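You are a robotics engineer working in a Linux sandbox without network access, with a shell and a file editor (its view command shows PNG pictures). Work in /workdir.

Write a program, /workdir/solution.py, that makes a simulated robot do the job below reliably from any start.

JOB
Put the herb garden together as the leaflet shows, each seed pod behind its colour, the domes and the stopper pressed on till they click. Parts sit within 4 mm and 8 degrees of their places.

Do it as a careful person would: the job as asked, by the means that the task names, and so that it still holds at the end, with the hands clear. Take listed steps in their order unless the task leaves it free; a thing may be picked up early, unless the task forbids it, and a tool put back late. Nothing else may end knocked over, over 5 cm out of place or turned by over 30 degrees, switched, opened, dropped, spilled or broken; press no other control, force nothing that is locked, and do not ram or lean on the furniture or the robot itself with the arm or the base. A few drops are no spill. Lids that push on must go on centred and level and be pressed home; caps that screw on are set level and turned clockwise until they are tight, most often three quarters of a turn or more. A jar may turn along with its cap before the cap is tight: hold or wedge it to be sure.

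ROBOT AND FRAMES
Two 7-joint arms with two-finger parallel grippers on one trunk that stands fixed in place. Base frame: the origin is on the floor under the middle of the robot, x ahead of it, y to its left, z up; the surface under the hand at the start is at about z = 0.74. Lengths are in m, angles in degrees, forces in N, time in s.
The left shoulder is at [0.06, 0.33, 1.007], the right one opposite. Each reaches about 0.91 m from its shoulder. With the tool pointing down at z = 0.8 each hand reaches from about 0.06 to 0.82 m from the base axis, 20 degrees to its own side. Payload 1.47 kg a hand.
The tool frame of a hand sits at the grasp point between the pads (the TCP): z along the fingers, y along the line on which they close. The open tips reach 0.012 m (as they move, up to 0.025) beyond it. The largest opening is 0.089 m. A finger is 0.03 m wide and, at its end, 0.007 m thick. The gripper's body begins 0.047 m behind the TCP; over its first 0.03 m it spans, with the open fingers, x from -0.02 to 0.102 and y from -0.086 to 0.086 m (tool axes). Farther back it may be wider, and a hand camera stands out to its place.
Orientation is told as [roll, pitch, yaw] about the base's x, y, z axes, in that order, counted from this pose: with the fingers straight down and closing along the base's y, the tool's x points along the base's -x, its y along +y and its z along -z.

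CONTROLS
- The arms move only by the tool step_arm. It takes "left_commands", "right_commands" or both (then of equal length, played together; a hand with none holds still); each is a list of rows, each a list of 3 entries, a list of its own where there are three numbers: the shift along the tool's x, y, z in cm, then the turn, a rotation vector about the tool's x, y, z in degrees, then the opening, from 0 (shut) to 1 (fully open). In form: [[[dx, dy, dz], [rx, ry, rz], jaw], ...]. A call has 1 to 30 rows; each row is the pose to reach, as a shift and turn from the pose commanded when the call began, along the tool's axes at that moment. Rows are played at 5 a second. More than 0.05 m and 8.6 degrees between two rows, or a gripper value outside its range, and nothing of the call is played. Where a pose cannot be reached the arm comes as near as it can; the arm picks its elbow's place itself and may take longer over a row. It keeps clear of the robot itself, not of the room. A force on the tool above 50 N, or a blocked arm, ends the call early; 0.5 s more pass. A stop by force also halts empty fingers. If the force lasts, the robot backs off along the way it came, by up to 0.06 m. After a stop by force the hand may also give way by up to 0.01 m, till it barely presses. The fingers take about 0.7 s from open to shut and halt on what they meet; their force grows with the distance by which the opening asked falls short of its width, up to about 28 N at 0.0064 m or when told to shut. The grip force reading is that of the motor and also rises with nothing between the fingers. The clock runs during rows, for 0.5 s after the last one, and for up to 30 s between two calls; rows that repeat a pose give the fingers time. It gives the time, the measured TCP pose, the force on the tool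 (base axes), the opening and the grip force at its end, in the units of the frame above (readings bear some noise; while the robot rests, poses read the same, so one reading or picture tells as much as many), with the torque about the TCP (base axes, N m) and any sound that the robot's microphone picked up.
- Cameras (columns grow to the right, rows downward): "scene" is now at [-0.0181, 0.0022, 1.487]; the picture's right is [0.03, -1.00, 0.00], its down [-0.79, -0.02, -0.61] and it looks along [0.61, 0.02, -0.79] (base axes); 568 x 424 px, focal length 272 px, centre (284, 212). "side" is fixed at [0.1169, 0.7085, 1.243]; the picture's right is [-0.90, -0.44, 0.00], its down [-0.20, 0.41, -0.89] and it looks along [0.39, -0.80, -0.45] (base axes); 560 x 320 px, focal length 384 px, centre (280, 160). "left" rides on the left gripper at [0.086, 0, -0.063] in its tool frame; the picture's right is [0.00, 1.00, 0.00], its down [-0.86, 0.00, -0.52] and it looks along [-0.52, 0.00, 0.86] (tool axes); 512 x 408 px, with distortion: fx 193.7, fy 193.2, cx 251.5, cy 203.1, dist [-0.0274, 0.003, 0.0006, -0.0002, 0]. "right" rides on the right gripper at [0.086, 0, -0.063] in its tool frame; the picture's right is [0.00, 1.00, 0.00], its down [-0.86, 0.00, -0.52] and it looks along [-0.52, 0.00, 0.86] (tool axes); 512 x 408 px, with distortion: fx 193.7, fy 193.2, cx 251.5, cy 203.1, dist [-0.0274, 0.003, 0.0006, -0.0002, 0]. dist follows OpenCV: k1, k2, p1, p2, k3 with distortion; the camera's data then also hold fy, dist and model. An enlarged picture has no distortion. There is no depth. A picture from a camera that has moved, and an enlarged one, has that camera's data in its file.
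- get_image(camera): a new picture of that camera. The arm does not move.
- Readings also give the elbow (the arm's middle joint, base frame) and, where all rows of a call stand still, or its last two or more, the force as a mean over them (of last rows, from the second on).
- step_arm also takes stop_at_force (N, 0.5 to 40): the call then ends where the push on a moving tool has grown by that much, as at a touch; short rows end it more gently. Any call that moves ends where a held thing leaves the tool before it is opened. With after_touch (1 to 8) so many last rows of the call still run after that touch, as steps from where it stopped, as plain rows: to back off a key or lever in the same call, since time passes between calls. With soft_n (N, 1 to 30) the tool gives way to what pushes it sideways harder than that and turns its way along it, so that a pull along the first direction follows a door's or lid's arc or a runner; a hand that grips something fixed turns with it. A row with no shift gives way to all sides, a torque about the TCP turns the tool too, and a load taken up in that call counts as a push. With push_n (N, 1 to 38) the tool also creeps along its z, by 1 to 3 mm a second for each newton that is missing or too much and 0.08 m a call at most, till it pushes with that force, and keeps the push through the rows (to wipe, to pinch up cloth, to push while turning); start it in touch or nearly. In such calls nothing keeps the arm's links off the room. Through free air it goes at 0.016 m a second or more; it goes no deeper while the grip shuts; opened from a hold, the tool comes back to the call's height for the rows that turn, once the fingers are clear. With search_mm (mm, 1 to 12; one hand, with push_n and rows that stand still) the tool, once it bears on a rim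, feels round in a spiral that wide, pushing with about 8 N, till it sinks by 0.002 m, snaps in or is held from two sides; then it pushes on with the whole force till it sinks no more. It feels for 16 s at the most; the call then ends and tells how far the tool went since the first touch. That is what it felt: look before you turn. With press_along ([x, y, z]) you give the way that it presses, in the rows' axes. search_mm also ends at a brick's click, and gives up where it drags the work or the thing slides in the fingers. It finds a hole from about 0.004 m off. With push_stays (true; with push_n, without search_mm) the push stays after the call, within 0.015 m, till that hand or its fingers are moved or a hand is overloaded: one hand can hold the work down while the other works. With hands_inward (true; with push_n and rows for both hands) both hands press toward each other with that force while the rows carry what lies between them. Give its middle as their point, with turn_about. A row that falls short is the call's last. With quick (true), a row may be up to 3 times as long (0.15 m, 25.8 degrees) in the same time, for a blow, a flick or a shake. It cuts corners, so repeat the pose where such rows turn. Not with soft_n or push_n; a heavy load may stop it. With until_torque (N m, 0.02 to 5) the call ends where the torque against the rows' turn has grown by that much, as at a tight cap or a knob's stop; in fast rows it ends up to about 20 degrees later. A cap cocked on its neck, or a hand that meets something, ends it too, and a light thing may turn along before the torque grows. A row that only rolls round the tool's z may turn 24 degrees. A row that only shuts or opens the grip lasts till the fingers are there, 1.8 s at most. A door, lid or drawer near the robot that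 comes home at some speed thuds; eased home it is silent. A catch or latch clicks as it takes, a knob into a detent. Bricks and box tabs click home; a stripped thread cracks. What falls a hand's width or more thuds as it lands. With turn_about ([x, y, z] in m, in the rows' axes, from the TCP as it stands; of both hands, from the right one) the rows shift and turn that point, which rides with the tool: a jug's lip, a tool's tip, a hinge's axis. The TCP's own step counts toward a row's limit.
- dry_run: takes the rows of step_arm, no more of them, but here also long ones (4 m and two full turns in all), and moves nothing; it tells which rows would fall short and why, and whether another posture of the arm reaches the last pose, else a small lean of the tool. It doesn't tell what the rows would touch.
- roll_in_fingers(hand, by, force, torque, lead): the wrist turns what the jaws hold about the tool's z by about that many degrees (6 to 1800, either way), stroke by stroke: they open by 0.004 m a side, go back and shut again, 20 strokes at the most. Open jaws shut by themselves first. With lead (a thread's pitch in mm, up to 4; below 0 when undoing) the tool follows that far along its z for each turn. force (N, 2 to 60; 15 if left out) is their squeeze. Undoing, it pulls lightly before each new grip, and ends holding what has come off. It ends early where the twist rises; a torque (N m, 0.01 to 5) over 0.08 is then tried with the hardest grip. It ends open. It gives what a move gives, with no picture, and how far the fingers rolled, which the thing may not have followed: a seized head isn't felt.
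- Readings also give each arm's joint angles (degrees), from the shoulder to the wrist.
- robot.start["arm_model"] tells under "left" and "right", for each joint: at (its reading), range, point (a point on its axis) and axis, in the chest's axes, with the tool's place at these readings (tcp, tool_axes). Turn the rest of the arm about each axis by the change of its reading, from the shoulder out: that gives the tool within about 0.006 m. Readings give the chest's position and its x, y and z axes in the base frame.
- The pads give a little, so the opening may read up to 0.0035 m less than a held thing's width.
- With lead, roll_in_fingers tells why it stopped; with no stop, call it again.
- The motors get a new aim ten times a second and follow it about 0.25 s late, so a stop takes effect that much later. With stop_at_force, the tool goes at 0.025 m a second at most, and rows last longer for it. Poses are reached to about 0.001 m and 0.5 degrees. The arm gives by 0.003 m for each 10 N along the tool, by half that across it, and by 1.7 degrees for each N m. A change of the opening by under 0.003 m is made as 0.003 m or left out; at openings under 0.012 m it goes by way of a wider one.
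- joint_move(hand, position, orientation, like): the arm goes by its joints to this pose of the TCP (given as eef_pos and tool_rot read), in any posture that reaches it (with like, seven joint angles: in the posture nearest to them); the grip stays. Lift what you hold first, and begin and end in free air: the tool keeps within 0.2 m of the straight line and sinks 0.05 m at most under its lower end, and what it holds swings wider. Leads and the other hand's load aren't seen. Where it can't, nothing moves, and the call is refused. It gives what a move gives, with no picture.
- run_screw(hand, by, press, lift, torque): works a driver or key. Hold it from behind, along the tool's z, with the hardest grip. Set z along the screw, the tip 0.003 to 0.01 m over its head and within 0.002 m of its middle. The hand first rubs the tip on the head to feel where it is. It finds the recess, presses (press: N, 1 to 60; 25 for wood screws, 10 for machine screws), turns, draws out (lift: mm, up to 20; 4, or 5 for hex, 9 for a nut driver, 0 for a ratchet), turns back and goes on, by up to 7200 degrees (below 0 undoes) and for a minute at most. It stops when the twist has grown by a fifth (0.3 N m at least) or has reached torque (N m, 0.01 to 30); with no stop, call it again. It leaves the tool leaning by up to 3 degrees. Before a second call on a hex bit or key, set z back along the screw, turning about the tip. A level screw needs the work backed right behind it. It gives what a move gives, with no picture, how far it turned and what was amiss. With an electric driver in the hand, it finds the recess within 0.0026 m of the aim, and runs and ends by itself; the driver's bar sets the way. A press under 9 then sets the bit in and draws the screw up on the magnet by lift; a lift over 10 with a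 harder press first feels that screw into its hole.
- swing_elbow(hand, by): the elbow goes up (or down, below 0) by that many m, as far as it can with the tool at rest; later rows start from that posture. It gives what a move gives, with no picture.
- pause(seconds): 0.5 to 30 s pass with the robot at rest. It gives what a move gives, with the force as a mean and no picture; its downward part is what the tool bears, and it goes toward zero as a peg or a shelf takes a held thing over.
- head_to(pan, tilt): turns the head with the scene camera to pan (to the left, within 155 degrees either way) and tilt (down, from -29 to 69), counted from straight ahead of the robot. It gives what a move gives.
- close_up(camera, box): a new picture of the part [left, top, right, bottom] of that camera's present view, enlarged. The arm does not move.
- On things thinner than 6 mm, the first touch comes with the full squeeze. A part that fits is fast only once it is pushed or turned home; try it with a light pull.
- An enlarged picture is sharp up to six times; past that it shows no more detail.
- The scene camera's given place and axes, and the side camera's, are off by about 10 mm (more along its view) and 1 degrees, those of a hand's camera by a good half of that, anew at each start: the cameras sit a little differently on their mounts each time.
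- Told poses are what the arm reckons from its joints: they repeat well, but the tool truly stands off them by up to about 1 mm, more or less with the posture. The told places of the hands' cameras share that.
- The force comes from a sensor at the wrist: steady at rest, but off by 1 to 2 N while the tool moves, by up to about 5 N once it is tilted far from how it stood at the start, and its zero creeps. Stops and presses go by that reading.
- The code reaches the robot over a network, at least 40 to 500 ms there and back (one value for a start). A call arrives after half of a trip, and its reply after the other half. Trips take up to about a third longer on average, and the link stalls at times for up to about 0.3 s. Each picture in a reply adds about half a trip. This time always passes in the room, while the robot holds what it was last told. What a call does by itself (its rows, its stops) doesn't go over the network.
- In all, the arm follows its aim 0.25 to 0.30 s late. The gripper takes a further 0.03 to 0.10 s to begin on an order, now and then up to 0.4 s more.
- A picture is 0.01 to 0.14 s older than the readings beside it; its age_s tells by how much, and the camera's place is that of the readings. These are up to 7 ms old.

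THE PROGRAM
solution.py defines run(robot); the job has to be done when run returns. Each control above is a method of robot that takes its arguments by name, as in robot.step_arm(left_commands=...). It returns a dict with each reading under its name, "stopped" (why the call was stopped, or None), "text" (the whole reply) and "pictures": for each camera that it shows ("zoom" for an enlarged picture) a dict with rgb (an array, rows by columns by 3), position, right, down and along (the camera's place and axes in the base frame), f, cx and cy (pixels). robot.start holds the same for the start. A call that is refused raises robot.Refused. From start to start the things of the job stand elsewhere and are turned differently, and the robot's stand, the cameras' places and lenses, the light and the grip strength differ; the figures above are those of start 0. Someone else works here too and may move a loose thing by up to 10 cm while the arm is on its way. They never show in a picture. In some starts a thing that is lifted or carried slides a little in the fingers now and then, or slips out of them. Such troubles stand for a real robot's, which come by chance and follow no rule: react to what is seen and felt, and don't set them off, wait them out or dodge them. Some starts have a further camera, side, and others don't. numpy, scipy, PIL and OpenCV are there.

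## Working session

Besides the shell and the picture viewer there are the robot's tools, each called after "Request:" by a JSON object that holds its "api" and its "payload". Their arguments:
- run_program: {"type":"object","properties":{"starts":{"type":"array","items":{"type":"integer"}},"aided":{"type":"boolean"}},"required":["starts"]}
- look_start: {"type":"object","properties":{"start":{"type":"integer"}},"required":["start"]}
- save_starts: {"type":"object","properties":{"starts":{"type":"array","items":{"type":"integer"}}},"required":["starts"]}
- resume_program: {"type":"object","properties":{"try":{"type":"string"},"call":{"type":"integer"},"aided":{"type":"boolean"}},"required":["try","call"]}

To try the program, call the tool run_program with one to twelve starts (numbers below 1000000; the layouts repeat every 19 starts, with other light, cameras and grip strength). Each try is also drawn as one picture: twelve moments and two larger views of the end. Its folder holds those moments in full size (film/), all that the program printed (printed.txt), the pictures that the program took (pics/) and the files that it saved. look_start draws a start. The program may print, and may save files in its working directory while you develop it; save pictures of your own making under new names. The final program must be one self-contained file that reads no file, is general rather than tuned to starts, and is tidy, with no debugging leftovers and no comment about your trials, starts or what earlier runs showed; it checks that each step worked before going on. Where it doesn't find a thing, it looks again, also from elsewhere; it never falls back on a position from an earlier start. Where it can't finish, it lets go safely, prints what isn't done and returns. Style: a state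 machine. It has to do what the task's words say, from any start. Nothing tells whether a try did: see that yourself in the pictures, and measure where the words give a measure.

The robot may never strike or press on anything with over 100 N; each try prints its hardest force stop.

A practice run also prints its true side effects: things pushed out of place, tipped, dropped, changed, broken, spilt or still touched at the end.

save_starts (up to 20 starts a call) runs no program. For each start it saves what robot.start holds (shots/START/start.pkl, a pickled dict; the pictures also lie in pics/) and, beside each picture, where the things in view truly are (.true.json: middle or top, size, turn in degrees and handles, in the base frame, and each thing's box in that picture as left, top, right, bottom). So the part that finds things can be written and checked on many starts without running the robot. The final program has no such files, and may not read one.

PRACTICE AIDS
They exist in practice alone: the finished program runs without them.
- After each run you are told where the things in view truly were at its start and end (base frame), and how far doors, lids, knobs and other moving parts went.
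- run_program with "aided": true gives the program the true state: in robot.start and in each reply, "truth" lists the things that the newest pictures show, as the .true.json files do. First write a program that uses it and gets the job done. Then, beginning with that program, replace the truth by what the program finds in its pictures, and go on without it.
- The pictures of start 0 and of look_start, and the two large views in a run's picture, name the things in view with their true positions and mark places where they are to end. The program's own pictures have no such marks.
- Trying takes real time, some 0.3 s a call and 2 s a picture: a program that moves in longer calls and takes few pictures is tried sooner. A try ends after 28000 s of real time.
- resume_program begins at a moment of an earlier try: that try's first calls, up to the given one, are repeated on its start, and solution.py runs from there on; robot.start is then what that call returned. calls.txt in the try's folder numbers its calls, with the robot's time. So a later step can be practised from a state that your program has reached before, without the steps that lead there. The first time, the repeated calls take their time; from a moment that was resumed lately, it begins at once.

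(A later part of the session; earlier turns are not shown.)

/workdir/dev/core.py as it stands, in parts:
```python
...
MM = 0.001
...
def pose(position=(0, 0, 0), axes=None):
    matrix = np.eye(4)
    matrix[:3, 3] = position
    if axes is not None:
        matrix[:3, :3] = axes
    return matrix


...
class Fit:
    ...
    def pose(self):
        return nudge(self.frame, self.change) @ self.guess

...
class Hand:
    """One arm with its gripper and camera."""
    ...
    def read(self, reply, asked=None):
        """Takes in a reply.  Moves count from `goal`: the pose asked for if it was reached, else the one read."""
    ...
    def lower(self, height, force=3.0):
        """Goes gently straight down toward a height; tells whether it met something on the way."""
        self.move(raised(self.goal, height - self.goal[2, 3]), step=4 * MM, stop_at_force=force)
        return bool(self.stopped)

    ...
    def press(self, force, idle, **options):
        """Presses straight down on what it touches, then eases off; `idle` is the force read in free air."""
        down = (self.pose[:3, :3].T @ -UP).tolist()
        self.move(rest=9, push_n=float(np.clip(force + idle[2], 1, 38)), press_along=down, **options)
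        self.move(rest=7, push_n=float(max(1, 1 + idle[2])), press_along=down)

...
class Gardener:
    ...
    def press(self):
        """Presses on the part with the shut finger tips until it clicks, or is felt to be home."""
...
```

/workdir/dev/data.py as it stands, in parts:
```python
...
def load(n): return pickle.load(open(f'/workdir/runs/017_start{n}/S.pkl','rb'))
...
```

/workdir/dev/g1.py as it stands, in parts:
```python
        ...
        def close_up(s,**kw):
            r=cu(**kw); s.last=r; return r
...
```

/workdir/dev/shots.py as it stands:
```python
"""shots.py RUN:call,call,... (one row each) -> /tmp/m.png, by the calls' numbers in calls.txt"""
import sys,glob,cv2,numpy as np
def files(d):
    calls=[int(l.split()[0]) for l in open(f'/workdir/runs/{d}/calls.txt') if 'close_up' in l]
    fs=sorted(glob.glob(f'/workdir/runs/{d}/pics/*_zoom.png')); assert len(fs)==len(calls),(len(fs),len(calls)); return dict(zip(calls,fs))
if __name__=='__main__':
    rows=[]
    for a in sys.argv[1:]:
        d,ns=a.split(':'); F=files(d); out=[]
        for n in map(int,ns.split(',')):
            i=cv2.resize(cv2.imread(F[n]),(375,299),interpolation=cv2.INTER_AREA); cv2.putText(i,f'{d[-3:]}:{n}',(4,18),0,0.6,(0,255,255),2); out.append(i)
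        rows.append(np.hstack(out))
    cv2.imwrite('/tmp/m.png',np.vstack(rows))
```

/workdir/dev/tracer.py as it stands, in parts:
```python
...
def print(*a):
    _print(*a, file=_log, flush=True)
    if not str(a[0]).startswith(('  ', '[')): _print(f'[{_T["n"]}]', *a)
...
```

View /workdir/runs/054_start168/film.png

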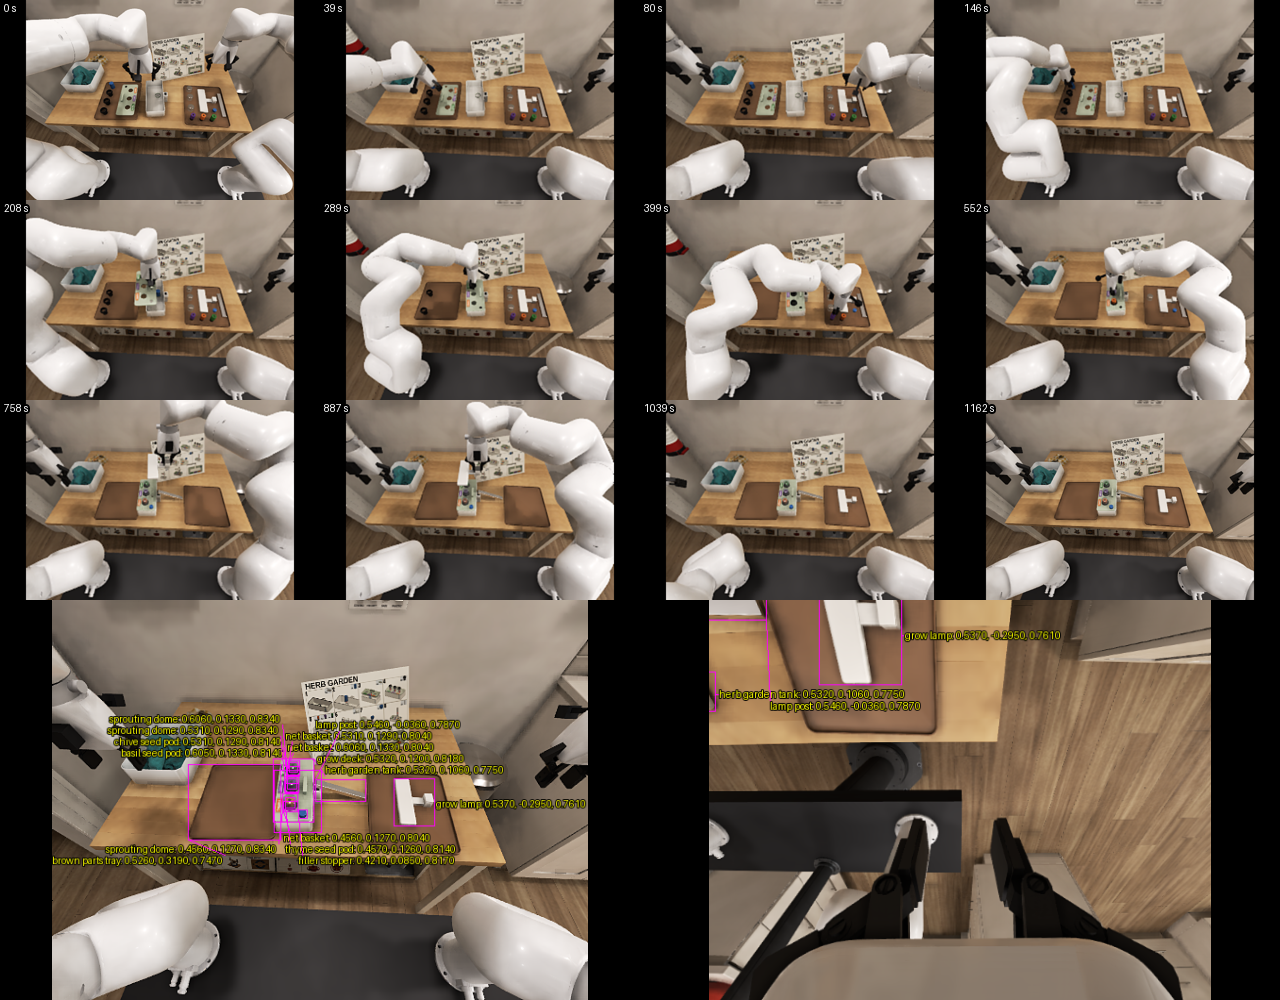

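```bash
cd /workdir; python3 dev/shots.py 054_start168:371,374,382,387 054_start168:390,393,416,429 054_start168:432,436,462,468
```

```text
(no output)
```

View /tmp/m.png

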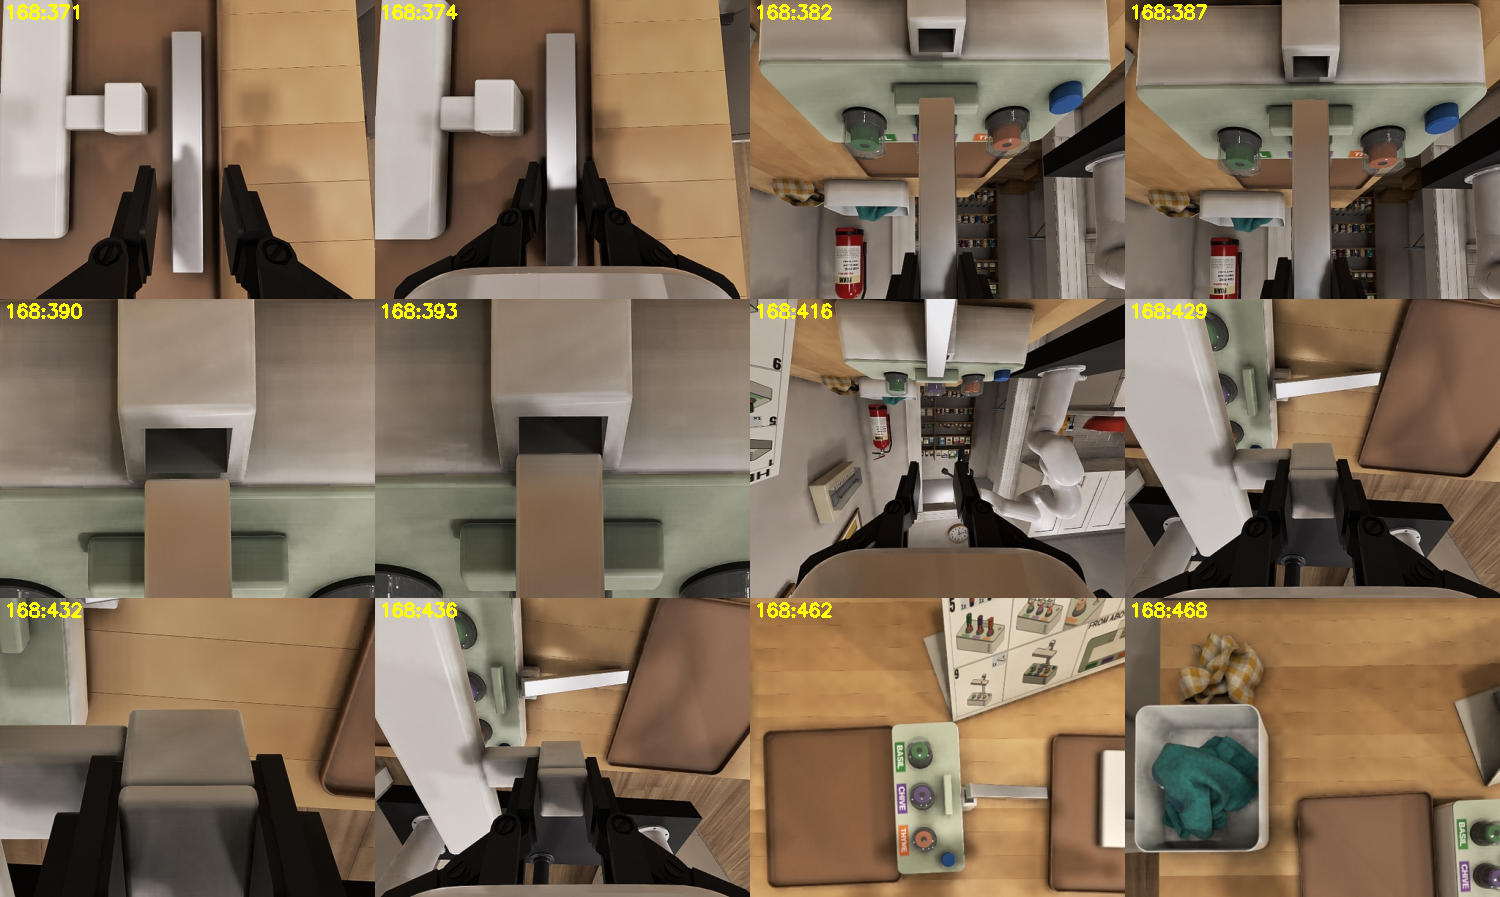

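```bash
cd /workdir/dev; cat resume.py; cat x_post.py; grep -n "class Seat" -A50 core.py; grep -n "POST_GRIPS" -B2 -A12 core.py | sed -n 1,60p
```

```text
# ======== resume harness (development only): call resumed(robot, RUN, CALL) -> Gardener at a CHOOSE moment ========
def resumed(robot, run_name, call):
    tr = pickle.load(open(f'/workdir/runs/{run_name}/trace.pkl', 'rb'))
    rb = _Rb(robot); rb.start = pickle.load(open('/workdir/shots/0/start.pkl', 'rb'))
    g = Gardener(rb); _T['g'] = g; _T['n'] = call - 1
    r = rb.pause(seconds=0.5)
    for h in g.hands:
        h.mount, h.wood, h.lens = tr['hands'][h.side]; h.calibrated = True; h.read(r); h.jaw = min(h.opening, FULL_OPENING)
    s = tr['scenes'][call]; sc = g.scene
    sc.built = {k: Thing(KINDS[a], T) for k, (a, T) in s['built'].items()}; sc.loose = [Thing(KINDS[a], T) for a, T in s['loose']]
    sc.fixtures = np.kron(s['fixtures'], np.ones((4, 4), np.float32)); sc.floors = s['floors']; sc.extent = s['extent']
    g.hand = [h for h in g.hands if h.side == s['hand']][0]
    return g
def run_from(g, state, until=None):
    try:
        while state is not State.DONE:
            if until and until(g, state): return state
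            if g.setbacks >= g.PATIENCE: state = State.FINISH
            try: state = getattr(g, state.name.lower())()
            except (Setback, g.robot.Refused) as problem:
                print(f"{g.seat.name if g.seat else 'start'}: {problem}")
                g.failed, g.setbacks = state, g.setbacks + 1
                state = State.DONE if state is State.FINISH else State.RECOVER
    finally:
        pickle.dump(dict(fits=_T['fits'], scenes=_T['scenes'], views=_T['views'], hands={h.side: (h.mount, h.wood, h.lens) for h in g.hands}), open('trace.pkl', 'wb'))

def run(robot):
    g = resumed(robot, '044_start138', 449)
    g.setbacks = 1
    run_from(g, State.CHOOSE)
502:class Seat:
503-    """A part's place (mm, in the tank's frame) and how it goes in.
504-
505-    The part is lined up `gap` short of the earlier part `host`, meets it when it is `depth` above its
506-    place, and should sink by itself till it is less than `free` above it.  From `slack` above it, it
507-    may be let go to slide home, or else is pushed home with `force`, and may click.  In its place it
508-    tilts by `slant` at most.
509-    """
510-
511-    def __init__(self, name, kind, place, host, depth, free, slack, force=0, clicks=False, slant=5, gap=5):
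512-        self.name, self.kind, self.pose, self.host = name, KINDS[kind], pose(np.multiply(place, MM)), host
513-        self.gap, self.depth, self.free, self.slack = gap * MM, depth * MM, free * MM, slack * MM
514-        self.force, self.clicks, self.slant = force, clicks, slant
515-
516-
517-def leaflet(herbs):
518-    """The leaflet's steps, for a deck whose labels show the herbs in this order."""
519-    holes = list(zip(herbs, HOLES))
520-    return [
521-        Seat("filter", "filter", (*RING, 7), "tank", 8, 10, 10, force=18),
522-        Seat("deck", "deck", (0, 0, 61.8), "tank", 8, -2, 4, slant=0.8),
523-        *[Seat(f"{herb} basket", "basket", (*hole, 42), "deck", 33, 15, 20) for herb, hole in holes],
524-        *[Seat(f"{herb} pod", herb, (*hole, 46), f"{herb} basket", 40, 3.5, 20) for herb, hole in holes],
525-        *[Seat(f"{herb} dome", "dome", (*hole, 77.5), f"{herb} basket", 8.5, 4.5, 4.5, force=21, clicks=True)
526-          for herb, hole in holes],
527-        Seat("stopper", "stopper", (*FILLER, 66), "deck", 8.8, 4.5, 4.5, force=21, clicks=True),
528-        Seat("post", "post", (*SOCKET, 30), "tank", 40, 3.5, 30),
529-        Seat("lamp", "lamp", (*SOCKET, 193), "post", 27, 1, 10, gap=15)]
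530-
531-
532-# ----------------------------------------------------------------------------------------------
533-# Fitting shapes to pictures
534-# ----------------------------------------------------------------------------------------------
535-
536-
537-def camera_pose(picture):
538-    axes = np.array([picture["right"], picture["down"], picture["along"]]).T
539-    return pose(picture["position"], Rotation.from_matrix(axes).as_matrix())
540-
541-
542-class View:
543-    """An enlarged picture of a hand's camera; `screens` are the shapes that ride with the hand, as they stood."""
544-
545-    DIRECTIONS = 8
546-
547-    def __init__(self, picture, hand):
548-        self.told = camera_pose(picture)
549-        self.focal, self.centre = picture["f"], np.array([picture["cx"], picture["cy"]])
550-        self.hand, self.screens = hand, [(finger_shape(hand.opening), hand.pose)]
551-        self.image = cv2.GaussianBlur(picture["rgb"].astype(np.float32), (0, 0), 1.0)
552-        self.size = np.array(self.image.shape[1::-1])
447-BASKET_GRIPS = top_grips(44.3, 22, 20) + top_grips(38, 37.2, 20, cost=2.0), (44.3, 26), (44.3, 5)
448-LAMP_GRIPS = top_grips(27, 14.8, 20, 0) + top_grips(27, 14.8, 20, 180) + top_grips(36, 7, 30, 90, cost=1.2)
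449:POST_GRIPS = [Grip(width, tool_axes(heading, lean), -15, (*corner, 128), abs(lean + 45) / 50, 8)
450-              for width, heading, corner in ((24, 90, (0, -3.5)), (16, 0, (-1, 0))) for lean in range(-60, -20, 5)]
451-KINDS = {kind.name: kind for kind in [
452-    Kind("tank", TANK, *WHITE),
453-    Kind("deck", DECK, (-0.26, 0.27, 0.3), (0.1, 0.1, 0.6),
454-         top_grips(12.5, 16, 30, 0, (0, 35)) + top_grips(12.5, 16, 30, 180, (0, 35))),
455-    Kind("lamp", LAMP, *WHITE, LAMP_GRIPS),
456:    Kind("post", POST, (-0.22, 0.34, -0.1), (0.13, 0.13, 1.2), POST_GRIPS, [(90, 0, 0), (0, 90, 0)], half_turns(POST)),
457-    Kind("filter", FILTER, (-0.72, 0.83, -0.7), (0.3, 0.3, 1.0), top_grips(32, 34, 30), [(0, 0, 0), (0, 90, 0)],
458-         SPINS + [spin @ half_turns(FILTER)[1] for spin in SPINS], [turning_grips(FILTER, 32, 16)]),
459-    round_kind("basket", BASKET, *BASKET_GRIPS, (-0.1, 0.3, -2.0), (0.3, 0.3, 0.8), 76),
460-    round_kind("basil", POD, *POD_GRIPS, (-0.75, -0.3, -0.8)),
461-    round_kind("chive", POD, *POD_GRIPS, (0.2, 1.0, -0.7)),
462-    round_kind("thyme", POD, *POD_GRIPS, (0.5, -0.35, -0.7), (0.2, 0.3, 1.2)),
463-    round_kind("stopper", STOPPER, top_grips(25, 10.3, 30), (25, 13.5), (17.5, 14.5), (-0.68, 0.82, -0.45)),
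464-    round_kind("dome", DOME, top_grips(44, 12, 30), (44, 9), (44, 12), (-0.11, 0.25, -0.3), (0.13, 0.13, 0.5))]}
465-
466-
467-class Thing:
468-    """A part of the kit: where it was found, and where it was last seen.  A stray lies on or against others."""
```

Request:
{"api": "save_starts", "payload": {"starts": [168]}}

```text
shots/168: start.pkl, pics/000_scene.true.json, pics/000_right.true.json, pics/000_left.true.json, pics/000_side.true.json
```

```bash
cd /workdir/dev; cat > x_ins.py <<'E'

def run(robot):
    st = pickle.load(open('/workdir/shots/168/start.pkl', 'rb'))
    class Rb:
        start = st
        def __getattr__(self, k): return getattr(robot, k)
    h = Hand(Rb(), 'right'); h.read(robot.start); h.jaw = 0; h.held_width = h.opening
    def tell(tag):
        r = robot.get_image(camera='side')
        t = {x['name']: x for x in r.get('truth', [])}
        p, k = t.get('lamp post'), t.get('herb garden tank')
        print(tag, 'tcp', (h.pose[:3, 3] * 1000).round(1), 'F', h.force, 'w %.1f' % (h.opening * 1000), '| post', p and (p['centre'], p['tilt'], p['foot_top_z'], p['yaw']), '| tank', k and (k['centre'], k['yaw'], k['tilt']))
    print(h.pose.round(3)); tell('start')
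    idle, bottom, before = h.force, h.height - 0.043, np.inf
    while bottom + 3.5 * MM < h.height < before - MM:
        met = h.lower(bottom - 7 * MM); tell(f'lower {met}')
        if not met: break
        before = h.height
        if h.height > bottom + 3.5 * MM:
            h.press(5, idle, soft_n=1.5); tell('press')
E
cat core.py > /tmp/a.py; echo "import pickle" >> /tmp/a.py; cat x_ins.py >> /tmp/a.py; cp /tmp/a.py ../solution.py; cp core.py /tmp/final_f555110.py
```

```text
(no output)
```

Request:
{"api": "resume_program", "payload": {"try": "054_start168", "call": 396, "aided": true}}

```text
start 168: the program ran to its end; ended at 690 s after 6 calls; force stops 0; side effects: garden post is still touched; picture: runs/056_start168/film.png
truly, at the start (base frame, m): herb garden tank middle [0.531, 0.058, 0.775], turned -174.0 degrees; filter cartridge middle [0.635, 0.401, 0.77], turned -88.0 degrees; grow deck middle [0.529, 0.264, 0.76], turned 2.0 degrees; net basket middle [0.409, 0.393, 0.766], turned -88.0 degrees; basil seed pod middle [0.385, -0.299, 0.772], turned -92.0 degrees; net basket middle [0.485, 0.396, 0.766], turned -88.0 degrees; chive seed pod middle [0.389, -0.174, 0.772], turned -92.0 degrees; net basket middle [0.561, 0.398, 0.766], turned -88.0 degrees; thyme seed pod middle [0.387, -0.236, 0.772], turned -92.0 degrees; lamp post middle [0.504, -0.386, 0.752], turned -92.0 degrees; grow lamp middle [0.537, -0.295, 0.761], turned 178.0 degrees; sprouting dome middle [0.633, -0.18, 0.761], turned -92.0 degrees; sprouting dome middle [0.556, -0.177, 0.761], turned -92.0 degrees; sprouting dome middle [0.466, -0.174, 0.761], turned -92.0 degrees; filler stopper middle [0.454, -0.33, 0.755], turned -92.0 degrees;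 brown parts tray middle [0.507, -0.274, 0.747], turned -92.0 degrees
truly, at the end (base frame, m): herb garden tank middle [0.539, 0.056, 0.775], turned -175.0 degrees; filter cartridge middle [0.577, 0.05, 0.773], turned -82.0 degrees; grow deck middle [0.537, 0.069, 0.818], turned -175.0 degrees; net basket middle [0.461, 0.073, 0.804], turned -131.0 degrees; basil seed pod middle [0.61, 0.085, 0.814], turned -103.0 degrees; net basket middle [0.61, 0.086, 0.804], turned -176.0 degrees; chive seed pod middle [0.536, 0.078, 0.814], turned -73.0 degrees; net basket middle [0.536, 0.079, 0.804], turned -130.0 degrees; thyme seed pod middle [0.461, 0.072, 0.814], turned -58.0 degrees; lamp post middle [0.542, -0.001, 0.909], turned -175.0 degrees; grow lamp middle [0.537, -0.295, 0.761], turned 178.0 degrees; sprouting dome middle [0.536, 0.079, 0.834], turned -56.0 degrees; sprouting dome middle [0.461, 0.073, 0.834], turned -71.0 degrees; sprouting dome middle [0.61, 0.086, 0.834], turned -71.0 degrees; filler stopper middle [0.428, 0.029, 0.817], turned -117.0 degrees; brown parts tray middle [0.507, -0.274, 0.747], turned -92.0 degrees
[[ 0.062 -0.996 -0.064  0.547]
 [-0.58  -0.088  0.81  -0.028]
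 [-0.812 -0.013 -0.583  0.944]
 [ 0.     0.     0.     1.   ]]
start tcp [546.8 -27.6 944.3] F [ 0.  -0.2  0.9] w 23.9 | post ([0.544, 0.0, 0.909], 4, [0.813, 1.004], -175.0) | tank ([0.539, 0.056, 0.775], -175.0, 0)
lower True tcp [546.5 -27.9 944.7] F [-0.2 -0.8  1.6] w 23.9 | post ([0.544, 0.0, 0.909], 3, [0.813, 1.004], -175.0) | tank ([0.539, 0.056, 0.775], -175.0, 0)
press tcp [545.5 -28.7 944.6] F [-0.2 -0.2  0.7] w 23.9 | post ([0.542, -0.001, 0.909], 3, [0.813, 1.004], -175.0) | tank ([0.539, 0.056, 0.775], -175.0, 0)
```

```bash
cd /workdir; cat > solution.py <<'E'
def run(robot):
    s = robot.start
    r = robot.pause(seconds=0.5)
    print([r[k] for k in ('right_eef_pos','right_tool_rot','right_force','right_moment','right_grip_width')])
    for cam in ('side','scene'):
        r = robot.get_image(camera=cam)
    for t in r.get('truth', []):
        if t['name'] in ('herb garden tank','lamp post'): print(t)
    import numpy as np
    p = r['pictures']['scene']
    robot.close_up(camera='side', box=[200,40,480,260])
E
```

```text
(no output)
```

Request:
{"api": "resume_program", "payload": {"try": "054_start168", "call": 393, "aided": true}}

```text
start 168: the program ran to its end; ended at 681 s after 4 calls; force stops 0; side effects: garden post is still touched; picture: runs/057_start168/film.png
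truly, at the start (base frame, m): herb garden tank middle [0.531, 0.058, 0.775], turned -174.0 degrees; filter cartridge middle [0.635, 0.401, 0.77], turned -88.0 degrees; grow deck middle [0.529, 0.264, 0.76], turned 2.0 degrees; net basket middle [0.409, 0.393, 0.766], turned -88.0 degrees; basil seed pod middle [0.385, -0.299, 0.772], turned -92.0 degrees; net basket middle [0.485, 0.396, 0.766], turned -88.0 degrees; chive seed pod middle [0.389, -0.174, 0.772], turned -92.0 degrees; net basket middle [0.561, 0.398, 0.766], turned -88.0 degrees; thyme seed pod middle [0.387, -0.236, 0.772], turned -92.0 degrees; lamp post middle [0.504, -0.386, 0.752], turned -92.0 degrees; grow lamp middle [0.537, -0.295, 0.761], turned 178.0 degrees; sprouting dome middle [0.633, -0.18, 0.761], turned -92.0 degrees; sprouting dome middle [0.556, -0.177, 0.761], turned -92.0 degrees; sprouting dome middle [0.466, -0.174, 0.761], turned -92.0 degrees; filler stopper middle [0.454, -0.33, 0.755], turned -92.0 degrees; brown parts tray middle [0.507, -0.274, 0.747], turned -92.0 degrees
truly, at the end (base frame, m): herb garden tank middle [0.539, 0.056, 0.775], turned -175.0 degrees; filter cartridge middle [0.577, 0.05, 0.773], turned -82.0 degrees; grow deck middle [0.537, 0.069, 0.818], turned -175.0 degrees; net basket middle [0.461, 0.073, 0.804], turned -131.0 degrees; basil seed pod middle [0.61, 0.085, 0.814], turned -103.0 degrees; net basket middle [0.61, 0.086, 0.804], turned -176.0 degrees; chive seed pod middle [0.536, 0.078, 0.814], turned -73.0 degrees; net basket middle [0.536, 0.079, 0.804], turned -130.0 degrees; thyme seed pod middle [0.461, 0.072, 0.814], turned -58.0 degrees; lamp post middle [0.544, 0.0, 0.909], turned -176.0 degrees; grow lamp middle [0.537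, -0.295, 0.761], turned 178.0 degrees; sprouting dome middle [0.536, 0.079, 0.834], turned -56.0 degrees; sprouting dome middle [0.461, 0.073, 0.834], turned -71.0 degrees; sprouting dome middle [0.61, 0.086, 0.834], turned -71.0 degrees; filler stopper middle [0.428, 0.029, 0.817], turned -117.0 degrees; brown parts tray middle [0.507, -0.274, 0.747], turned -92.0 degrees
[[0.5465, -0.0283, 0.9444], [-0.6, -54.4, 94.9], [0.0, -1.2, 6.6], [0.19, 0.12, 0.02], 0.0239]
{'name': 'herb garden tank', 'centre': [0.539, 0.056, 0.775], 'size': [0.27, 0.147, 0.07], 'yaw': -175.0, 'tilt': 0, 'foot_top_z': [0.74, 0.81]}
{'name': 'lamp post', 'centre': [0.544, 0.0, 0.909], 'size': [0.024, 0.016, 0.19], 'yaw': -176.0, 'tilt': 4, 'foot_top_z': [0.813, 1.004]}
```

Request:
{"api": "resume_program", "payload": {"try": "054_start168", "call": 384, "aided": true}}

```text
start 168: the program ran to its end; ended at 671 s after 4 calls; force stops 0; side effects: garden post is still touched; picture: runs/058_start168/film.png
truly, at the start (base frame, m): herb garden tank middle [0.531, 0.058, 0.775], turned -174.0 degrees; filter cartridge middle [0.635, 0.401, 0.77], turned -88.0 degrees; grow deck middle [0.529, 0.264, 0.76], turned 2.0 degrees; net basket middle [0.409, 0.393, 0.766], turned -88.0 degrees; basil seed pod middle [0.385, -0.299, 0.772], turned -92.0 degrees; net basket middle [0.485, 0.396, 0.766], turned -88.0 degrees; chive seed pod middle [0.389, -0.174, 0.772], turned -92.0 degrees; net basket middle [0.561, 0.398, 0.766], turned -88.0 degrees; thyme seed pod middle [0.387, -0.236, 0.772], turned -92.0 degrees; lamp post middle [0.504, -0.386, 0.752], turned -92.0 degrees; grow lamp middle [0.537, -0.295, 0.761], turned 178.0 degrees; sprouting dome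 middle [0.633, -0.18, 0.761], turned -92.0 degrees; sprouting dome middle [0.556, -0.177, 0.761], turned -92.0 degrees; sprouting dome middle [0.466, -0.174, 0.761], turned -92.0 degrees; filler stopper middle [0.454, -0.33, 0.755], turned -92.0 degrees; brown parts tray middle [0.507, -0.274, 0.747], turned -92.0 degrees
truly, at the end (base frame, m): herb garden tank middle [0.539, 0.056, 0.775], turned -175.0 degrees; filter cartridge middle [0.577, 0.05, 0.773], turned -82.0 degrees; grow deck middle [0.537, 0.069, 0.818], turned -175.0 degrees; net basket middle [0.461, 0.073, 0.804], turned -131.0 degrees; basil seed pod middle [0.61, 0.085, 0.814], turned -103.0 degrees; net basket middle [0.61, 0.086, 0.804], turned -176.0 degrees; chive seed pod middle [0.536, 0.078, 0.814], turned -73.0 degrees; net basket middle [0.536, 0.079, 0.804], turned -130.0 degrees; thyme seed pod middle [0.461, 0.072, 0.814], turned -58.0 degrees; lamp post middle [0.536, -0.002, 0.908], turned -175.0 degrees; grow lamp middle [0.537, -0.295, 0.761], turned 178.0 degrees; sprouting dome middle [0.536, 0.079, 0.834], turned -56.0 degrees; sprouting dome middle [0.461, 0.073, 0.834], turned -71.0 degrees; sprouting dome middle [0.61, 0.086, 0.834], turned -72.0 degrees; filler stopper middle [0.428, 0.029, 0.817], turned -117.0 degrees; brown parts tray middle [0.507, -0.274, 0.747], turned -92.0 degrees
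[[0.5389, -0.0303, 0.9441], [-0.2, -55.0, 95.1], [0.0, -0.5, 0.8], [-0.03, -0.02, -0.02], 0.0239]
{'name': 'herb garden tank', 'centre': [0.539, 0.056, 0.775], 'size': [0.27, 0.147, 0.07], 'yaw': -175.0, 'tilt': 0, 'foot_top_z': [0.74, 0.81]}
{'name': 'lamp post', 'centre': [0.536, -0.002, 0.908], 'size': [0.024, 0.016, 0.19], 'yaw': -175.0, 'tilt': 4, 'foot_top_z': [0.813, 1.004]}
```

Request:
{"api": "resume_program", "payload": {"try": "054_start168", "call": 382, "aided": true}}

```text
start 168: the program ran to its end; ended at 667 s after 4 calls; force stops 0; side effects: garden post is still touched; picture: runs/059_start168/film.png
truly, at the start (base frame, m): herb garden tank middle [0.531, 0.058, 0.775], turned -174.0 degrees; filter cartridge middle [0.635, 0.401, 0.77], turned -88.0 degrees; grow deck middle [0.529, 0.264, 0.76], turned 2.0 degrees; net basket middle [0.409, 0.393, 0.766], turned -88.0 degrees; basil seed pod middle [0.385, -0.299, 0.772], turned -92.0 degrees; net basket middle [0.485, 0.396, 0.766], turned -88.0 degrees; chive seed pod middle [0.389, -0.174, 0.772], turned -92.0 degrees; net basket middle [0.561, 0.398, 0.766], turned -88.0 degrees; thyme seed pod middle [0.387, -0.236, 0.772], turned -92.0 degrees; lamp post middle [0.504, -0.386, 0.752], turned -92.0 degrees; grow lamp middle [0.537, -0.295, 0.761], turned 178.0 degrees; sprouting dome middle [0.633, -0.18, 0.761], turned -92.0 degrees; sprouting dome middle [0.556, -0.177, 0.761], turned -92.0 degrees; sprouting dome middle [0.466, -0.174, 0.761], turned -92.0 degrees; filler stopper middle [0.454, -0.33, 0.755], turned -92.0 degrees; brown parts tray middle [0.507, -0.274, 0.747], turned -92.0 degrees
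truly, at the end (base frame, m): herb garden tank middle [0.539, 0.056, 0.775], turned -175.0 degrees; filter cartridge middle [0.577, 0.05, 0.773], turned -82.0 degrees; grow deck middle [0.537, 0.069, 0.818], turned -175.0 degrees; net basket middle [0.461, 0.073, 0.804], turned -131.0 degrees; basil seed pod middle [0.61, 0.085, 0.814], turned -103.0 degrees; net basket middle [0.61, 0.086, 0.804], turned -176.0 degrees; chive seed pod middle [0.536, 0.078, 0.814], turned -73.0 degrees; net basket middle [0.536, 0.079, 0.804], turned -130.0 degrees; thyme seed pod middle [0.461, 0.072, 0.814], turned -58.0 degrees; lamp post middle [0.544, 0.0, 0.942], turned -175.0 degrees; grow lamp middle [0.537, -0.295, 0.761], turned 178.0 degrees; sprouting dome middle [0.536, 0.079, 0.834], turned -56.0 degrees; sprouting dome middle [0.461, 0.073, 0.834], turned -71.0 degrees; sprouting dome middle [0.61, 0.086, 0.834], turned -72.0 degrees; filler stopper middle [0.428, 0.029, 0.817], turned -117.0 degrees; brown parts tray middle [0.507, -0.274, 0.747], turned -92.0 degrees
[[0.547, -0.0287, 0.9772], [-0.1, -55.0, 95.5], [0.1, -0.5, 0.1], [-0.04, 0.0, 0.01], 0.0239]
{'name': 'herb garden tank', 'centre': [0.539, 0.056, 0.775], 'size': [0.27, 0.147, 0.07], 'yaw': -175.0, 'tilt': 0, 'foot_top_z': [0.74, 0.81]}
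{'name': 'lamp post', 'centre': [0.544, 0.0, 0.942], 'size': [0.024, 0.016, 0.19], 'yaw': -175.0, 'tilt': 4, 'foot_top_z': [0.846, 1.037]}
```

```bash
cd /workdir; cp dev/core.py solution.py; md5sum solution.py; ls runs | tail -8
```

```text
f55511071b10abd52a44dd56776fe311  solution.py
054_start172
054_start173
054_start174
054_start175
056_start168
057_start168
058_start168
059_start168
```

```bash
cd /workdir/dev; cat e53.py; echo ------; cat e54.py; echo -----; sed -n '/^class View/,/^# Finding/p' core.py
```

```text
from rp import *
from shots import files
F=files('049_start159'); start=pickle.load(open('/workdir/shots/0/start.pkl','rb'))
class Rb: pass
Rb.start=start
h=Hand(Rb,'right'); vs=[]
for n in (29,32,35,38,41,44,47):
    p=json.load(open(F[n].replace('.png','.json'))); p['rgb']=cv2.imread(F[n])[...,::-1]
    h.pose=camera_pose(p)@inverse(h.lens); h.opening=FULL_OPENING; vs.append(View(p,h))
h.wood=wood_tint(vs[:2]); mark=find_mark(vs[:2],h); print(mark.kind.name,mark.middle,fit_mount(showing(vs,mark.middle,40),h,mark),h.mount[:3,3]*1000,turn_vector(h.mount[:3,:3]))
R=Run('041_start121'); print(sorted(R.t['scenes'])[-3:])
pickle.dump((h.mount,h.wood),open('/workdir/dev/m159.pkl','wb'))
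------
from rp import *
from shots import files
F=files('049_start159'); start=pickle.load(open('/workdir/shots/0/start.pkl','rb'))
class Rb: pass
Rb.start=start
h=Hand(Rb,'left')
def V(n,w=FULL_OPENING):
    p=json.load(open(F[n].replace('.png','.json'))); p['rgb']=cv2.imread(F[n])[...,::-1]
    h.pose=camera_pose(p)@inverse(h.lens); h.opening=w; return View(p,h)
vs=[V(n) for n in (5,8,12,15,18,21,24)]
h.wood=wood_tint(vs[:2]); mark=find_mark(vs[:2],h); print(mark.kind.name,fit_mount(showing(vs,mark.middle,40),h,mark))
deck=flat_pose(0.597,0.030,TABLE+0.0618,177.5); ims=[]
for n in (117,120,123,144):
    v=V(n,0.0285)
    for sp in ((1.5,1.5,1,1.5,1.5,1),(4,4,5,7,7,3)):
        f=Fit([v],DECK,deck,sp,pose(deck[:3,3])); print(n,'q%.2f'%f.quality,f.change,'tilt %.2f'%angle_between(f.pose[:3,2],UP))
-----
class View:
    """An enlarged picture of a hand's camera; `screens` are the shapes that ride with the hand, as they stood."""

    DIRECTIONS = 8

    def __init__(self, picture, hand):
        self.told = camera_pose(picture)
        self.focal, self.centre = picture["f"], np.array([picture["cx"], picture["cy"]])
        self.hand, self.screens = hand, [(finger_shape(hand.opening), hand.pose)]
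        self.image = cv2.GaussianBlur(picture["rgb"].astype(np.float32), (0, 0), 1.0)
        self.size = np.array(self.image.shape[1::-1])
        self.noise = max(0.3, float(np.percentile(length(self.slope(0)), 35)))
        self.edge_maps = {}

    @property
    def camera(self):
        return self.told @ self.hand.mount

    def pixels(self, points):
        """Where points given in the camera's frame show in the picture."""
        return self.centre + self.focal * points[..., :2] / np.maximum(points[..., 2:], 0.01)

    def project(self, points):
        return self.pixels(apply(inverse(self.camera), points))

    def contains(self, pixels, margin=4):
        return ((pixels >= margin) & (pixels < self.size - 1 - margin)).all(-1)

    def cast(self, pixels, height):
        """Where the rays through pixels meet the level plane at a height."""
        rays = np.insert((np.asarray(pixels) - self.centre) / self.focal, 2, 1.0, axis=-1) @ self.camera[:3, :3].T
        return self.camera[:3, 3] + rays * ((height - self.camera[2, 3]) / np.minimum(rays[..., 2:], -0.05))

    def scale(self, point):
        """Pixels to the metre at a point."""
        return self.focal / max(0.05, apply(inverse(self.camera), point)[2])

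    def slope(self, angle):
        """How fast the colours change along a direction (radians) in the picture."""
        kernel = np.outer((1, 2, 1), (-1, 0, 1)) / 8
        return cv2.filter2D(self.image, -1, math.cos(angle) * kernel + math.sin(angle) * kernel.T)

    def edge_map(self, radius):
        """For each direction, how clear (0 to 255) an edge across it lies within so many pixels."""
        if radius not in self.edge_maps:
            if radius == 0:
                across = [length(self.slope(k * math.pi / self.DIRECTIONS)) for k in range(self.DIRECTIONS)]
                maps = []
                for k, layer in enumerate(across):
                    clean = np.maximum(layer - across[k - self.DIRECTIONS // 2] - self.noise, 0)
                    ridge = layer / (cv2.dilate(layer, np.ones((3, 3))) + 1e-6)
                    maps.append(255 * clean / (clean + 3 * self.noise) * ridge ** 4)
            else:
                maps = [cv2.GaussianBlur(cv2.dilate(layer, disc(radius)), (0, 0), 0.6 * radius)
                        for layer in self.edge_map(0)]
            self.edge_maps[radius] = np.array(maps, np.uint8)
        return self.edge_maps[radius]

    def edge_points(self, shape, placed, others=(), count=300):
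        """A placed shape's edge points that are in sight, with their pixels and the edges' normals."""
        to_camera = inverse(self.camera)
        local = to_camera @ placed
        eye = inverse(local)[:3, 3]
        points, tangents = shape.outline(eye, 5 / self.scale(apply(placed, shape.middle)))
        seen = apply(local, points)
        index = np.flatnonzero(self.contains(self.pixels(seen)) & (seen[:, 2] > 0.03))
        index = index[np.unique(np.linspace(0, len(index) - 1, min(len(index), 2 * count)).astype(int))]
        for other, place in [(shape, placed), *self.screens, *((thing.shape, thing.pose) for thing in others)]:
            if not other.clear and len(index):
                index = index[~hidden(seen[index], apply(to_camera @ place, other.triangles))]
        index = index[::max(1, round(len(index) / count))]
        pixels = self.pixels(seen[index])
        along = unit(self.pixels(apply(local, points[index] + 1e-4 * tangents[index])) - pixels)
        return points[index], pixels, along[:, ::-1] * (-1, 1)

    def nearest_edges(self, pixels, normals, reach):
        """The picture's edges within reach along the normals: their pixels and how clear they are."""
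        steps = np.arange(-reach - 1.5, reach + 1.6, 0.5)
        profile = 0
        for aside in (-2, 0, 2):
            spots = (pixels + aside * normals[:, ::-1] * (-1, 1))[:, None] + steps[:, None] * normals[:, None]
            profile += cv2.remap(self.image, spots.astype(np.float32), None, cv2.INTER_LINEAR,
                                 borderMode=cv2.BORDER_REPLICATE) / 3
        slope = length(profile[:, 4:] - profile[:, :-4]) / 2
        before, here, after = slope[:, :-2], slope[:, 1:-1], slope[:, 2:]
        strength = np.maximum(here - self.noise, 0)
        strength = strength / (strength + 2 * self.noise) * ((here >= before) & (here > after))
        offset = steps[3:-3] + 0.25 * (before - after) / np.minimum(before - 2 * here + after, -1e-6)
        best = np.arange(len(pixels)), (strength * np.exp(-(steps[3:-3] / reach) ** 2)).argmax(1)
        return pixels + np.clip(offset[best], -reach, reach)[:, None] * normals, strength[best]


def nudge(frame, changes):
    """Motions of the base frame for changes (mm and degrees, last axis) counted in `frame`."""
    motion = np.tile(np.eye(4), changes.shape[:-1] + (1, 1))
    motion[..., :3, :3], motion[..., :3, 3] = turn(changes[..., 3:]), MM * changes[..., :3]
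    return frame @ motion @ inverse(frame)


class Fit:
    """A shape fitted to views, starting from a guess.

    `spread` holds the guess's likely errors along and about the axes of `frame` (mm, degrees;
    0 where it is known).  `others` are things that may stand in the way.
    """

    def __init__(self, views, shape, guess, spread, frame=None, others=()):
        self.views, self.shape, self.guess, self.others = views, shape, guess, others
        self.spread = np.array(spread, float)
        self.frame = guess if frame is None else frame
        self.change = np.zeros(6)
        self.quality, self.matches = 0.0, []
        self.search()
        for reach in (0.7 * MM, 0.45 * MM, 0.45 * MM):
            self.refine(reach)

    @property
    def pose(self):
        return nudge(self.frame, self.change) @ self.guess

    def pixels(self, view, points, changes):
        local = inverse(view.camera) @ nudge(self.frame, changes) @ self.guess
        return view.pixels(points @ np.swapaxes(local[..., :3, :3], -1, -2) + local[..., None, :3, 3])

    def search(self):
        """Tries many poses on the edge maps, then ever closer round the best ones."""
        random = np.random.default_rng(0)
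        lever = np.array([1.0] * 3 + [math.radians(self.shape.radius / MM) * 0.7] * 3)
        widest = (self.spread * lever).max()
        grain = max(0.4, widest / 5)
        changes = random.normal(size=(int(np.clip(1500 * widest, 1500, 6000)), 6)) * self.spread
        changes[0] = 0
        while True:
            score, total = np.zeros(len(changes)), 0
            for view in self.views:
                points, _, normals = view.edge_points(self.shape, self.pose, self.others, 120)
                radius = grain * MM * view.scale(apply(self.pose, self.shape.middle))
                maps = view.edge_map(2 ** int(np.clip(round(math.log2(radius) - 0.5), 0, 4)))
                direction = np.arctan2(normals[:, 1], normals[:, 0]) * view.DIRECTIONS / math.pi
                direction = direction.round().astype(int) % view.DIRECTIONS
                for part in np.array_split(np.arange(len(changes)), len(changes) // 750):
                    spots = np.clip(self.pixels(view, points, changes[part]) + 0.5, 0, view.size - 1).astype(int)
                    score[part] += maps[direction, spots[..., 1], spots[..., 0]].sum(1) / 255
                total += len(points)
            score = score / max(total, 1) - 0.004 * ((changes / (self.spread + 1e-9)) ** 2).sum(1)
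            best = changes[np.argsort(-score)[:40]]
            self.change = best[0]
            if grain < 0.2:
                return
            steps = random.normal(size=(40, 40, 6)) * np.minimum(0.8 * grain / lever, 0.5 * self.spread)
            steps[0] = 0
            changes = (best + steps).reshape(-1, 6)
            grain *= 0.55

    def refine(self, reach):
        """Pairs the shape's edges with the nearest in the pictures and solves for the pose."""
        self.matches = []
        for view in self.views:
            points, pixels, normals = view.edge_points(self.shape, self.pose, self.others)
            if len(points):
                span = max(1.5, reach * view.scale(apply(self.pose, self.shape.middle)))
                self.matches.append((view, points, normals, span, *view.nearest_edges(pixels, normals, span)))
        if not self.matches:
            return
        clearness = np.concatenate([match[-1] for match in self.matches])
        for _ in range(4):
            trials = self.change + 0.01 * np.vstack([np.zeros(6), np.diag(self.spread)])
            gaps = np.hstack([((self.pixels(view, points, trials) - found) * normals).sum(-1) / span
                              for view, points, normals, span, found, _ in self.matches])
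            slopes = (gaps[1:] - gaps[0]) / 0.01
            weighted = slopes * clearness / (1 + (gaps[0] / 0.35) ** 2) * 1.5
            prior = self.change / (self.spread + 1e-9)
            self.change = self.change - self.spread * np.linalg.solve(
                weighted @ slopes.T + np.eye(6), weighted @ gaps[0] + prior)
        self.quality = float((clearness * np.exp(-(gaps[0] / 0.7) ** 2)).mean())


def likeliest(expected, *others, doubt=1.25):
    """The expected fit, unless another is better by a factor."""
    return max([expected, *others], key=lambda fit: fit.quality * (doubt if fit is expected else 1))


# ----------------------------------------------------------------------------------------------
# Finding things
```

```bash
cd /workdir/dev; cat rp.py | head -60; sed -n '/^class Grip/,/^class Kind/p' core.py; sed -n '/^class Thing/,/^class Seat/p' core.py; sed -n '/^def still_there/,/^# ---/p' core.py | head -150
```

```text
from data import *
import glob,json
MOUNTS=pickle.load(open('/workdir/dev/M.pkl','rb'))
class Run:
    def __init__(s,name):
        s.dir=sorted(glob.glob(f'/workdir/runs/{name}*'))[0]; s.t=pickle.load(open(s.dir+'/trace.pkl','rb')); s.cache={}
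        s.files=sorted(glob.glob(s.dir+'/pics/*_zoom.png'),key=lambda f:int(f.split('/')[-1].split('_')[0])); s.ns=sorted(s.t['views'])
    def view(s,n):
        if n not in s.cache:
            d=dict(s.t['views'][n]); d['rgb']=cv2.imread(s.files[s.ns.index(n)])[...,::-1]
            m,w,l=s.t['hands'][d['side']]; m=MOUNTS.get((s.dir.split('/')[-1],d['side']),m); h=FakeHand(d['T'],d['w'],m); h.wood=w; h.lens=l; h.side=d['side']
            v=View(d,h); v.n=n; v.truth=d['truth']; s.cache[n]=v
        return s.cache[n]
    def fits(s,state=None,name=None): return [f for f in s.t['fits'] if state in (None,f['state']) and name in (None,f['name'])]
    def refit(s,f,**kw):
        a=dict(views=[s.view(n) for n in f['views']],shape=globals()[f['name']],guess=f['guess'],spread=f['spread'],frame=f['frame'],others=[Thing(KINDS[k],T) for k,T in f['others']]); a.update(kw)
        return Fit(**a)
class Grip:
    """A way to hold a part: the point `pad` mm along the edge of the finger tips lies at `point` of the part."""

    def __init__(self, width, axes, pad, point, cost=0.0, spare=16):
        self.width, self.opening, self.cost = width * MM, (width + spare) * MM, cost
        self.tool = pose(np.multiply(point, MM) - axes @ (pad * MM, 0, tip_reach(self.width)), axes)


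def top_grips(width, lowest, steepest, heading=0, at=(0, 0), cost=0.0):
    """Grips from above, upright or leaning, in which the fingers reach down to `lowest` on the part."""
    return [Grip(width, tool_axes(heading, lean), -8 * np.sign(lean),
                 (*at, lowest + 7 * math.sin(math.radians(abs(lean)))), cost + (lean / 32) ** 2)
            for lean in range(-steepest, steepest + 1, 10)]


def turning_grips(shape, width, reach, from_top=False):
    """Grips down to `reach` from one end of a round part, that serve while it lies or stands on that end."""
    radius, grips = shape.corners[:, 0].max() / MM - 3.5, []
    for lean in (-90, -70, -50, -35, -30, -25, 0, 55, 60, 65, 90):
        corner = (np.sign(lean) * radius, 0, reach + min(24, radius * math.tan(math.radians(abs(lean)))))
        grips.append(Grip(width, tool_axes(0, lean), 15 * np.sign(lean), corner, spare=14))
        if from_top:
            grips[-1].tool = about(shape.middle, (0, 180, 0)) @ grips[-1].tool
    return grips


class Kind:
class Thing:
    """A part of the kit: where it was found, and where it was last seen.  A stray lies on or against others."""

    def __init__(self, kind, place, stray=False):
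        self.kind, self.shape, self.origin, self.pose, self.stray = kind, kind.shape, place, place, stray

    @property
    def middle(self):
        return apply(self.pose, self.shape.middle)

    @property
    def frame(self):
        """A level frame in its middle, with x along its axis if it lies."""
        return flat_pose(*self.middle, bearing(self.pose[:3, 2]))

    @property
    def rest(self):
        """Which of its kind's ways to rest it is nearest to."""
        ups = (self.pose @ self.kind.likes)[:, 2, :3]
        return int(np.argmax([(ups @ rest.pose[2, :3]).max() for rest in self.kind.rests]))

    @property
    def twin(self):
        """The pose that is most easily mistaken for its own: on its other side, end for end or upside down."""
        turns = self.kind.rests[self.rest].turns
        vector = (0, 0, 90) if self.shape is POST else 180 * self.pose[2, :3] if turns else (0, 180, 0)
        twin = self.pose @ about(self.shape.middle * UP, vector)
        own, other = (apply(place, self.shape.corners)[:, 2].min() for place in (self.pose, twin))
        return raised(twin, own - other)

    @property
    def top(self):
        return apply(self.pose, self.shape.corners)[:, 2].max()


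class Seat:
def still_there(views, thing, others):
    """Whether the views that show a thing's place show the thing."""
    seeing, kind = showing(views, thing.middle), thing.kind
    if not seeing:
        return True
    skin = apply(thing.pose @ inverse(kind.rests[0].pose), kind.rests[0].inside)
    colour = [sample(view, likeness(view, kind.colour, kind.tolerance)[..., None], skin) for view in seeing]
    fit = Fit(seeing, thing.shape, thing.pose, (1.5, 1.5, 1, 0, 0, 0.7), pose(thing.middle), others)
    return np.nanmean(colour) > 0.35 and fit.quality > 0.25


def read_labels(views, deck):
    """The herbs whose colours the deck's labels show, hole by hole."""
    labels = MM * np.array([lattice((x - 22, y - 5, DECK_TOP), (x + 22, y + 5, DECK_TOP), 3) for x, y in LABELS])
    tints = np.hstack([sample(view, tint(view.image) - view.hand.wood, apply(deck.pose, labels)) for view in views])
    hues = unit(np.array([KINDS[herb].colour - deck.kind.colour for herb in HERBS])[:, :2])
    strengths = np.nanpercentile((tints - deck.kind.colour)[..., :2] @ hues.T, 75, axis=1)
    herbs = [HERBS[row.argmax()] for row in strengths if row.max() > 0.12]
    if len(set(herbs)) < len(HERBS):
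        raise Setback("the deck's labels can't be read")
    return herbs


def find_mark(views, hand):
    """The deck or the lamp in views from above; how high it seems to lie tells how far along its view the camera is."""

    def merit(thing):
        """The shape has to fit well, as the lamp's can be made out on the deck too, and had best lie near."""
        fit = Fit(showing(views, thing.middle, 0), thing.shape, thing.pose, (1, 1, 1, 0, 0, 0.5), thing.frame)
        return fit.quality - abs(thing.middle[1] - hand.arm.shoulder[1])

    marks = [thing for name in ("deck", "lamp") for thing in detect(views, KINDS[name], [], 1, unsure=14, least=0.25)]
    if not marks:
        raise Setback(f"the {hand.side} camera shows neither the deck nor the lamp")
    mark = max(marks, key=merit)
    sight = views[0].camera[:3, 2]
    offset = (TRAY_FLOOR - mark.pose[2, 3]) / sight[2]
    hand.mount, mark.pose = hand.mount @ pose(offset * UP), shifted(mark.pose, offset * sight)
    return mark


def solve_mount(fits):
    """How a camera truly sits on its mount and where a level thing is, from fits of it seen from several sides."""
    place = fits[0].guess

    def gaps(values):
        mount, placed = nudge(np.eye(4), values[:6]), nudge(place, values[6:]) @ place
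        rows = [values / (15, 15, 15, 2, 2, 2, 30, 30, 0.01, 0.02, 0.02, 5)]
        for view, points, normals, _, found, clearness in (match for fit in fits for match in fit.matches):
            pixels = view.pixels(apply(inverse(view.told @ mount) @ placed, points))
            rows.append(((pixels - found) * normals).sum(1) * clearness / view.scale(place[:3, 3]) / MM)
        return np.concatenate(rows)

    best = optimize.least_squares(gaps, np.zeros(12), loss="soft_l1")
    return nudge(np.eye(4), best.x[:6]), nudge(place, best.x[6:]) @ place


def fit_mount(views, hand, mark):
    """Corrects a camera's mount and a mark's pose till the views agree; tells how far (mm) each is then off."""
    for slack, share in ((10, 0.8), (7, 0.6), (4, 0), (2, 0), (3, 0)):
        spread = slack * np.array([1, 1, 0.7, 0.05, 0.05, 0.15])
        fits = [Fit([view], mark.shape, mark.pose, spread, pose(mark.middle)) for view in views]
        least = share * np.median([fit.quality for fit in fits])
        hand.mount, mark.pose = solve_mount([fit for fit in fits if fit.quality >= least])
    return np.array([length(fit.change[:2]) if fit.quality > 0.5 else np.inf for fit in fits])


# ----------------------------------------------------------------------------------------------
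```

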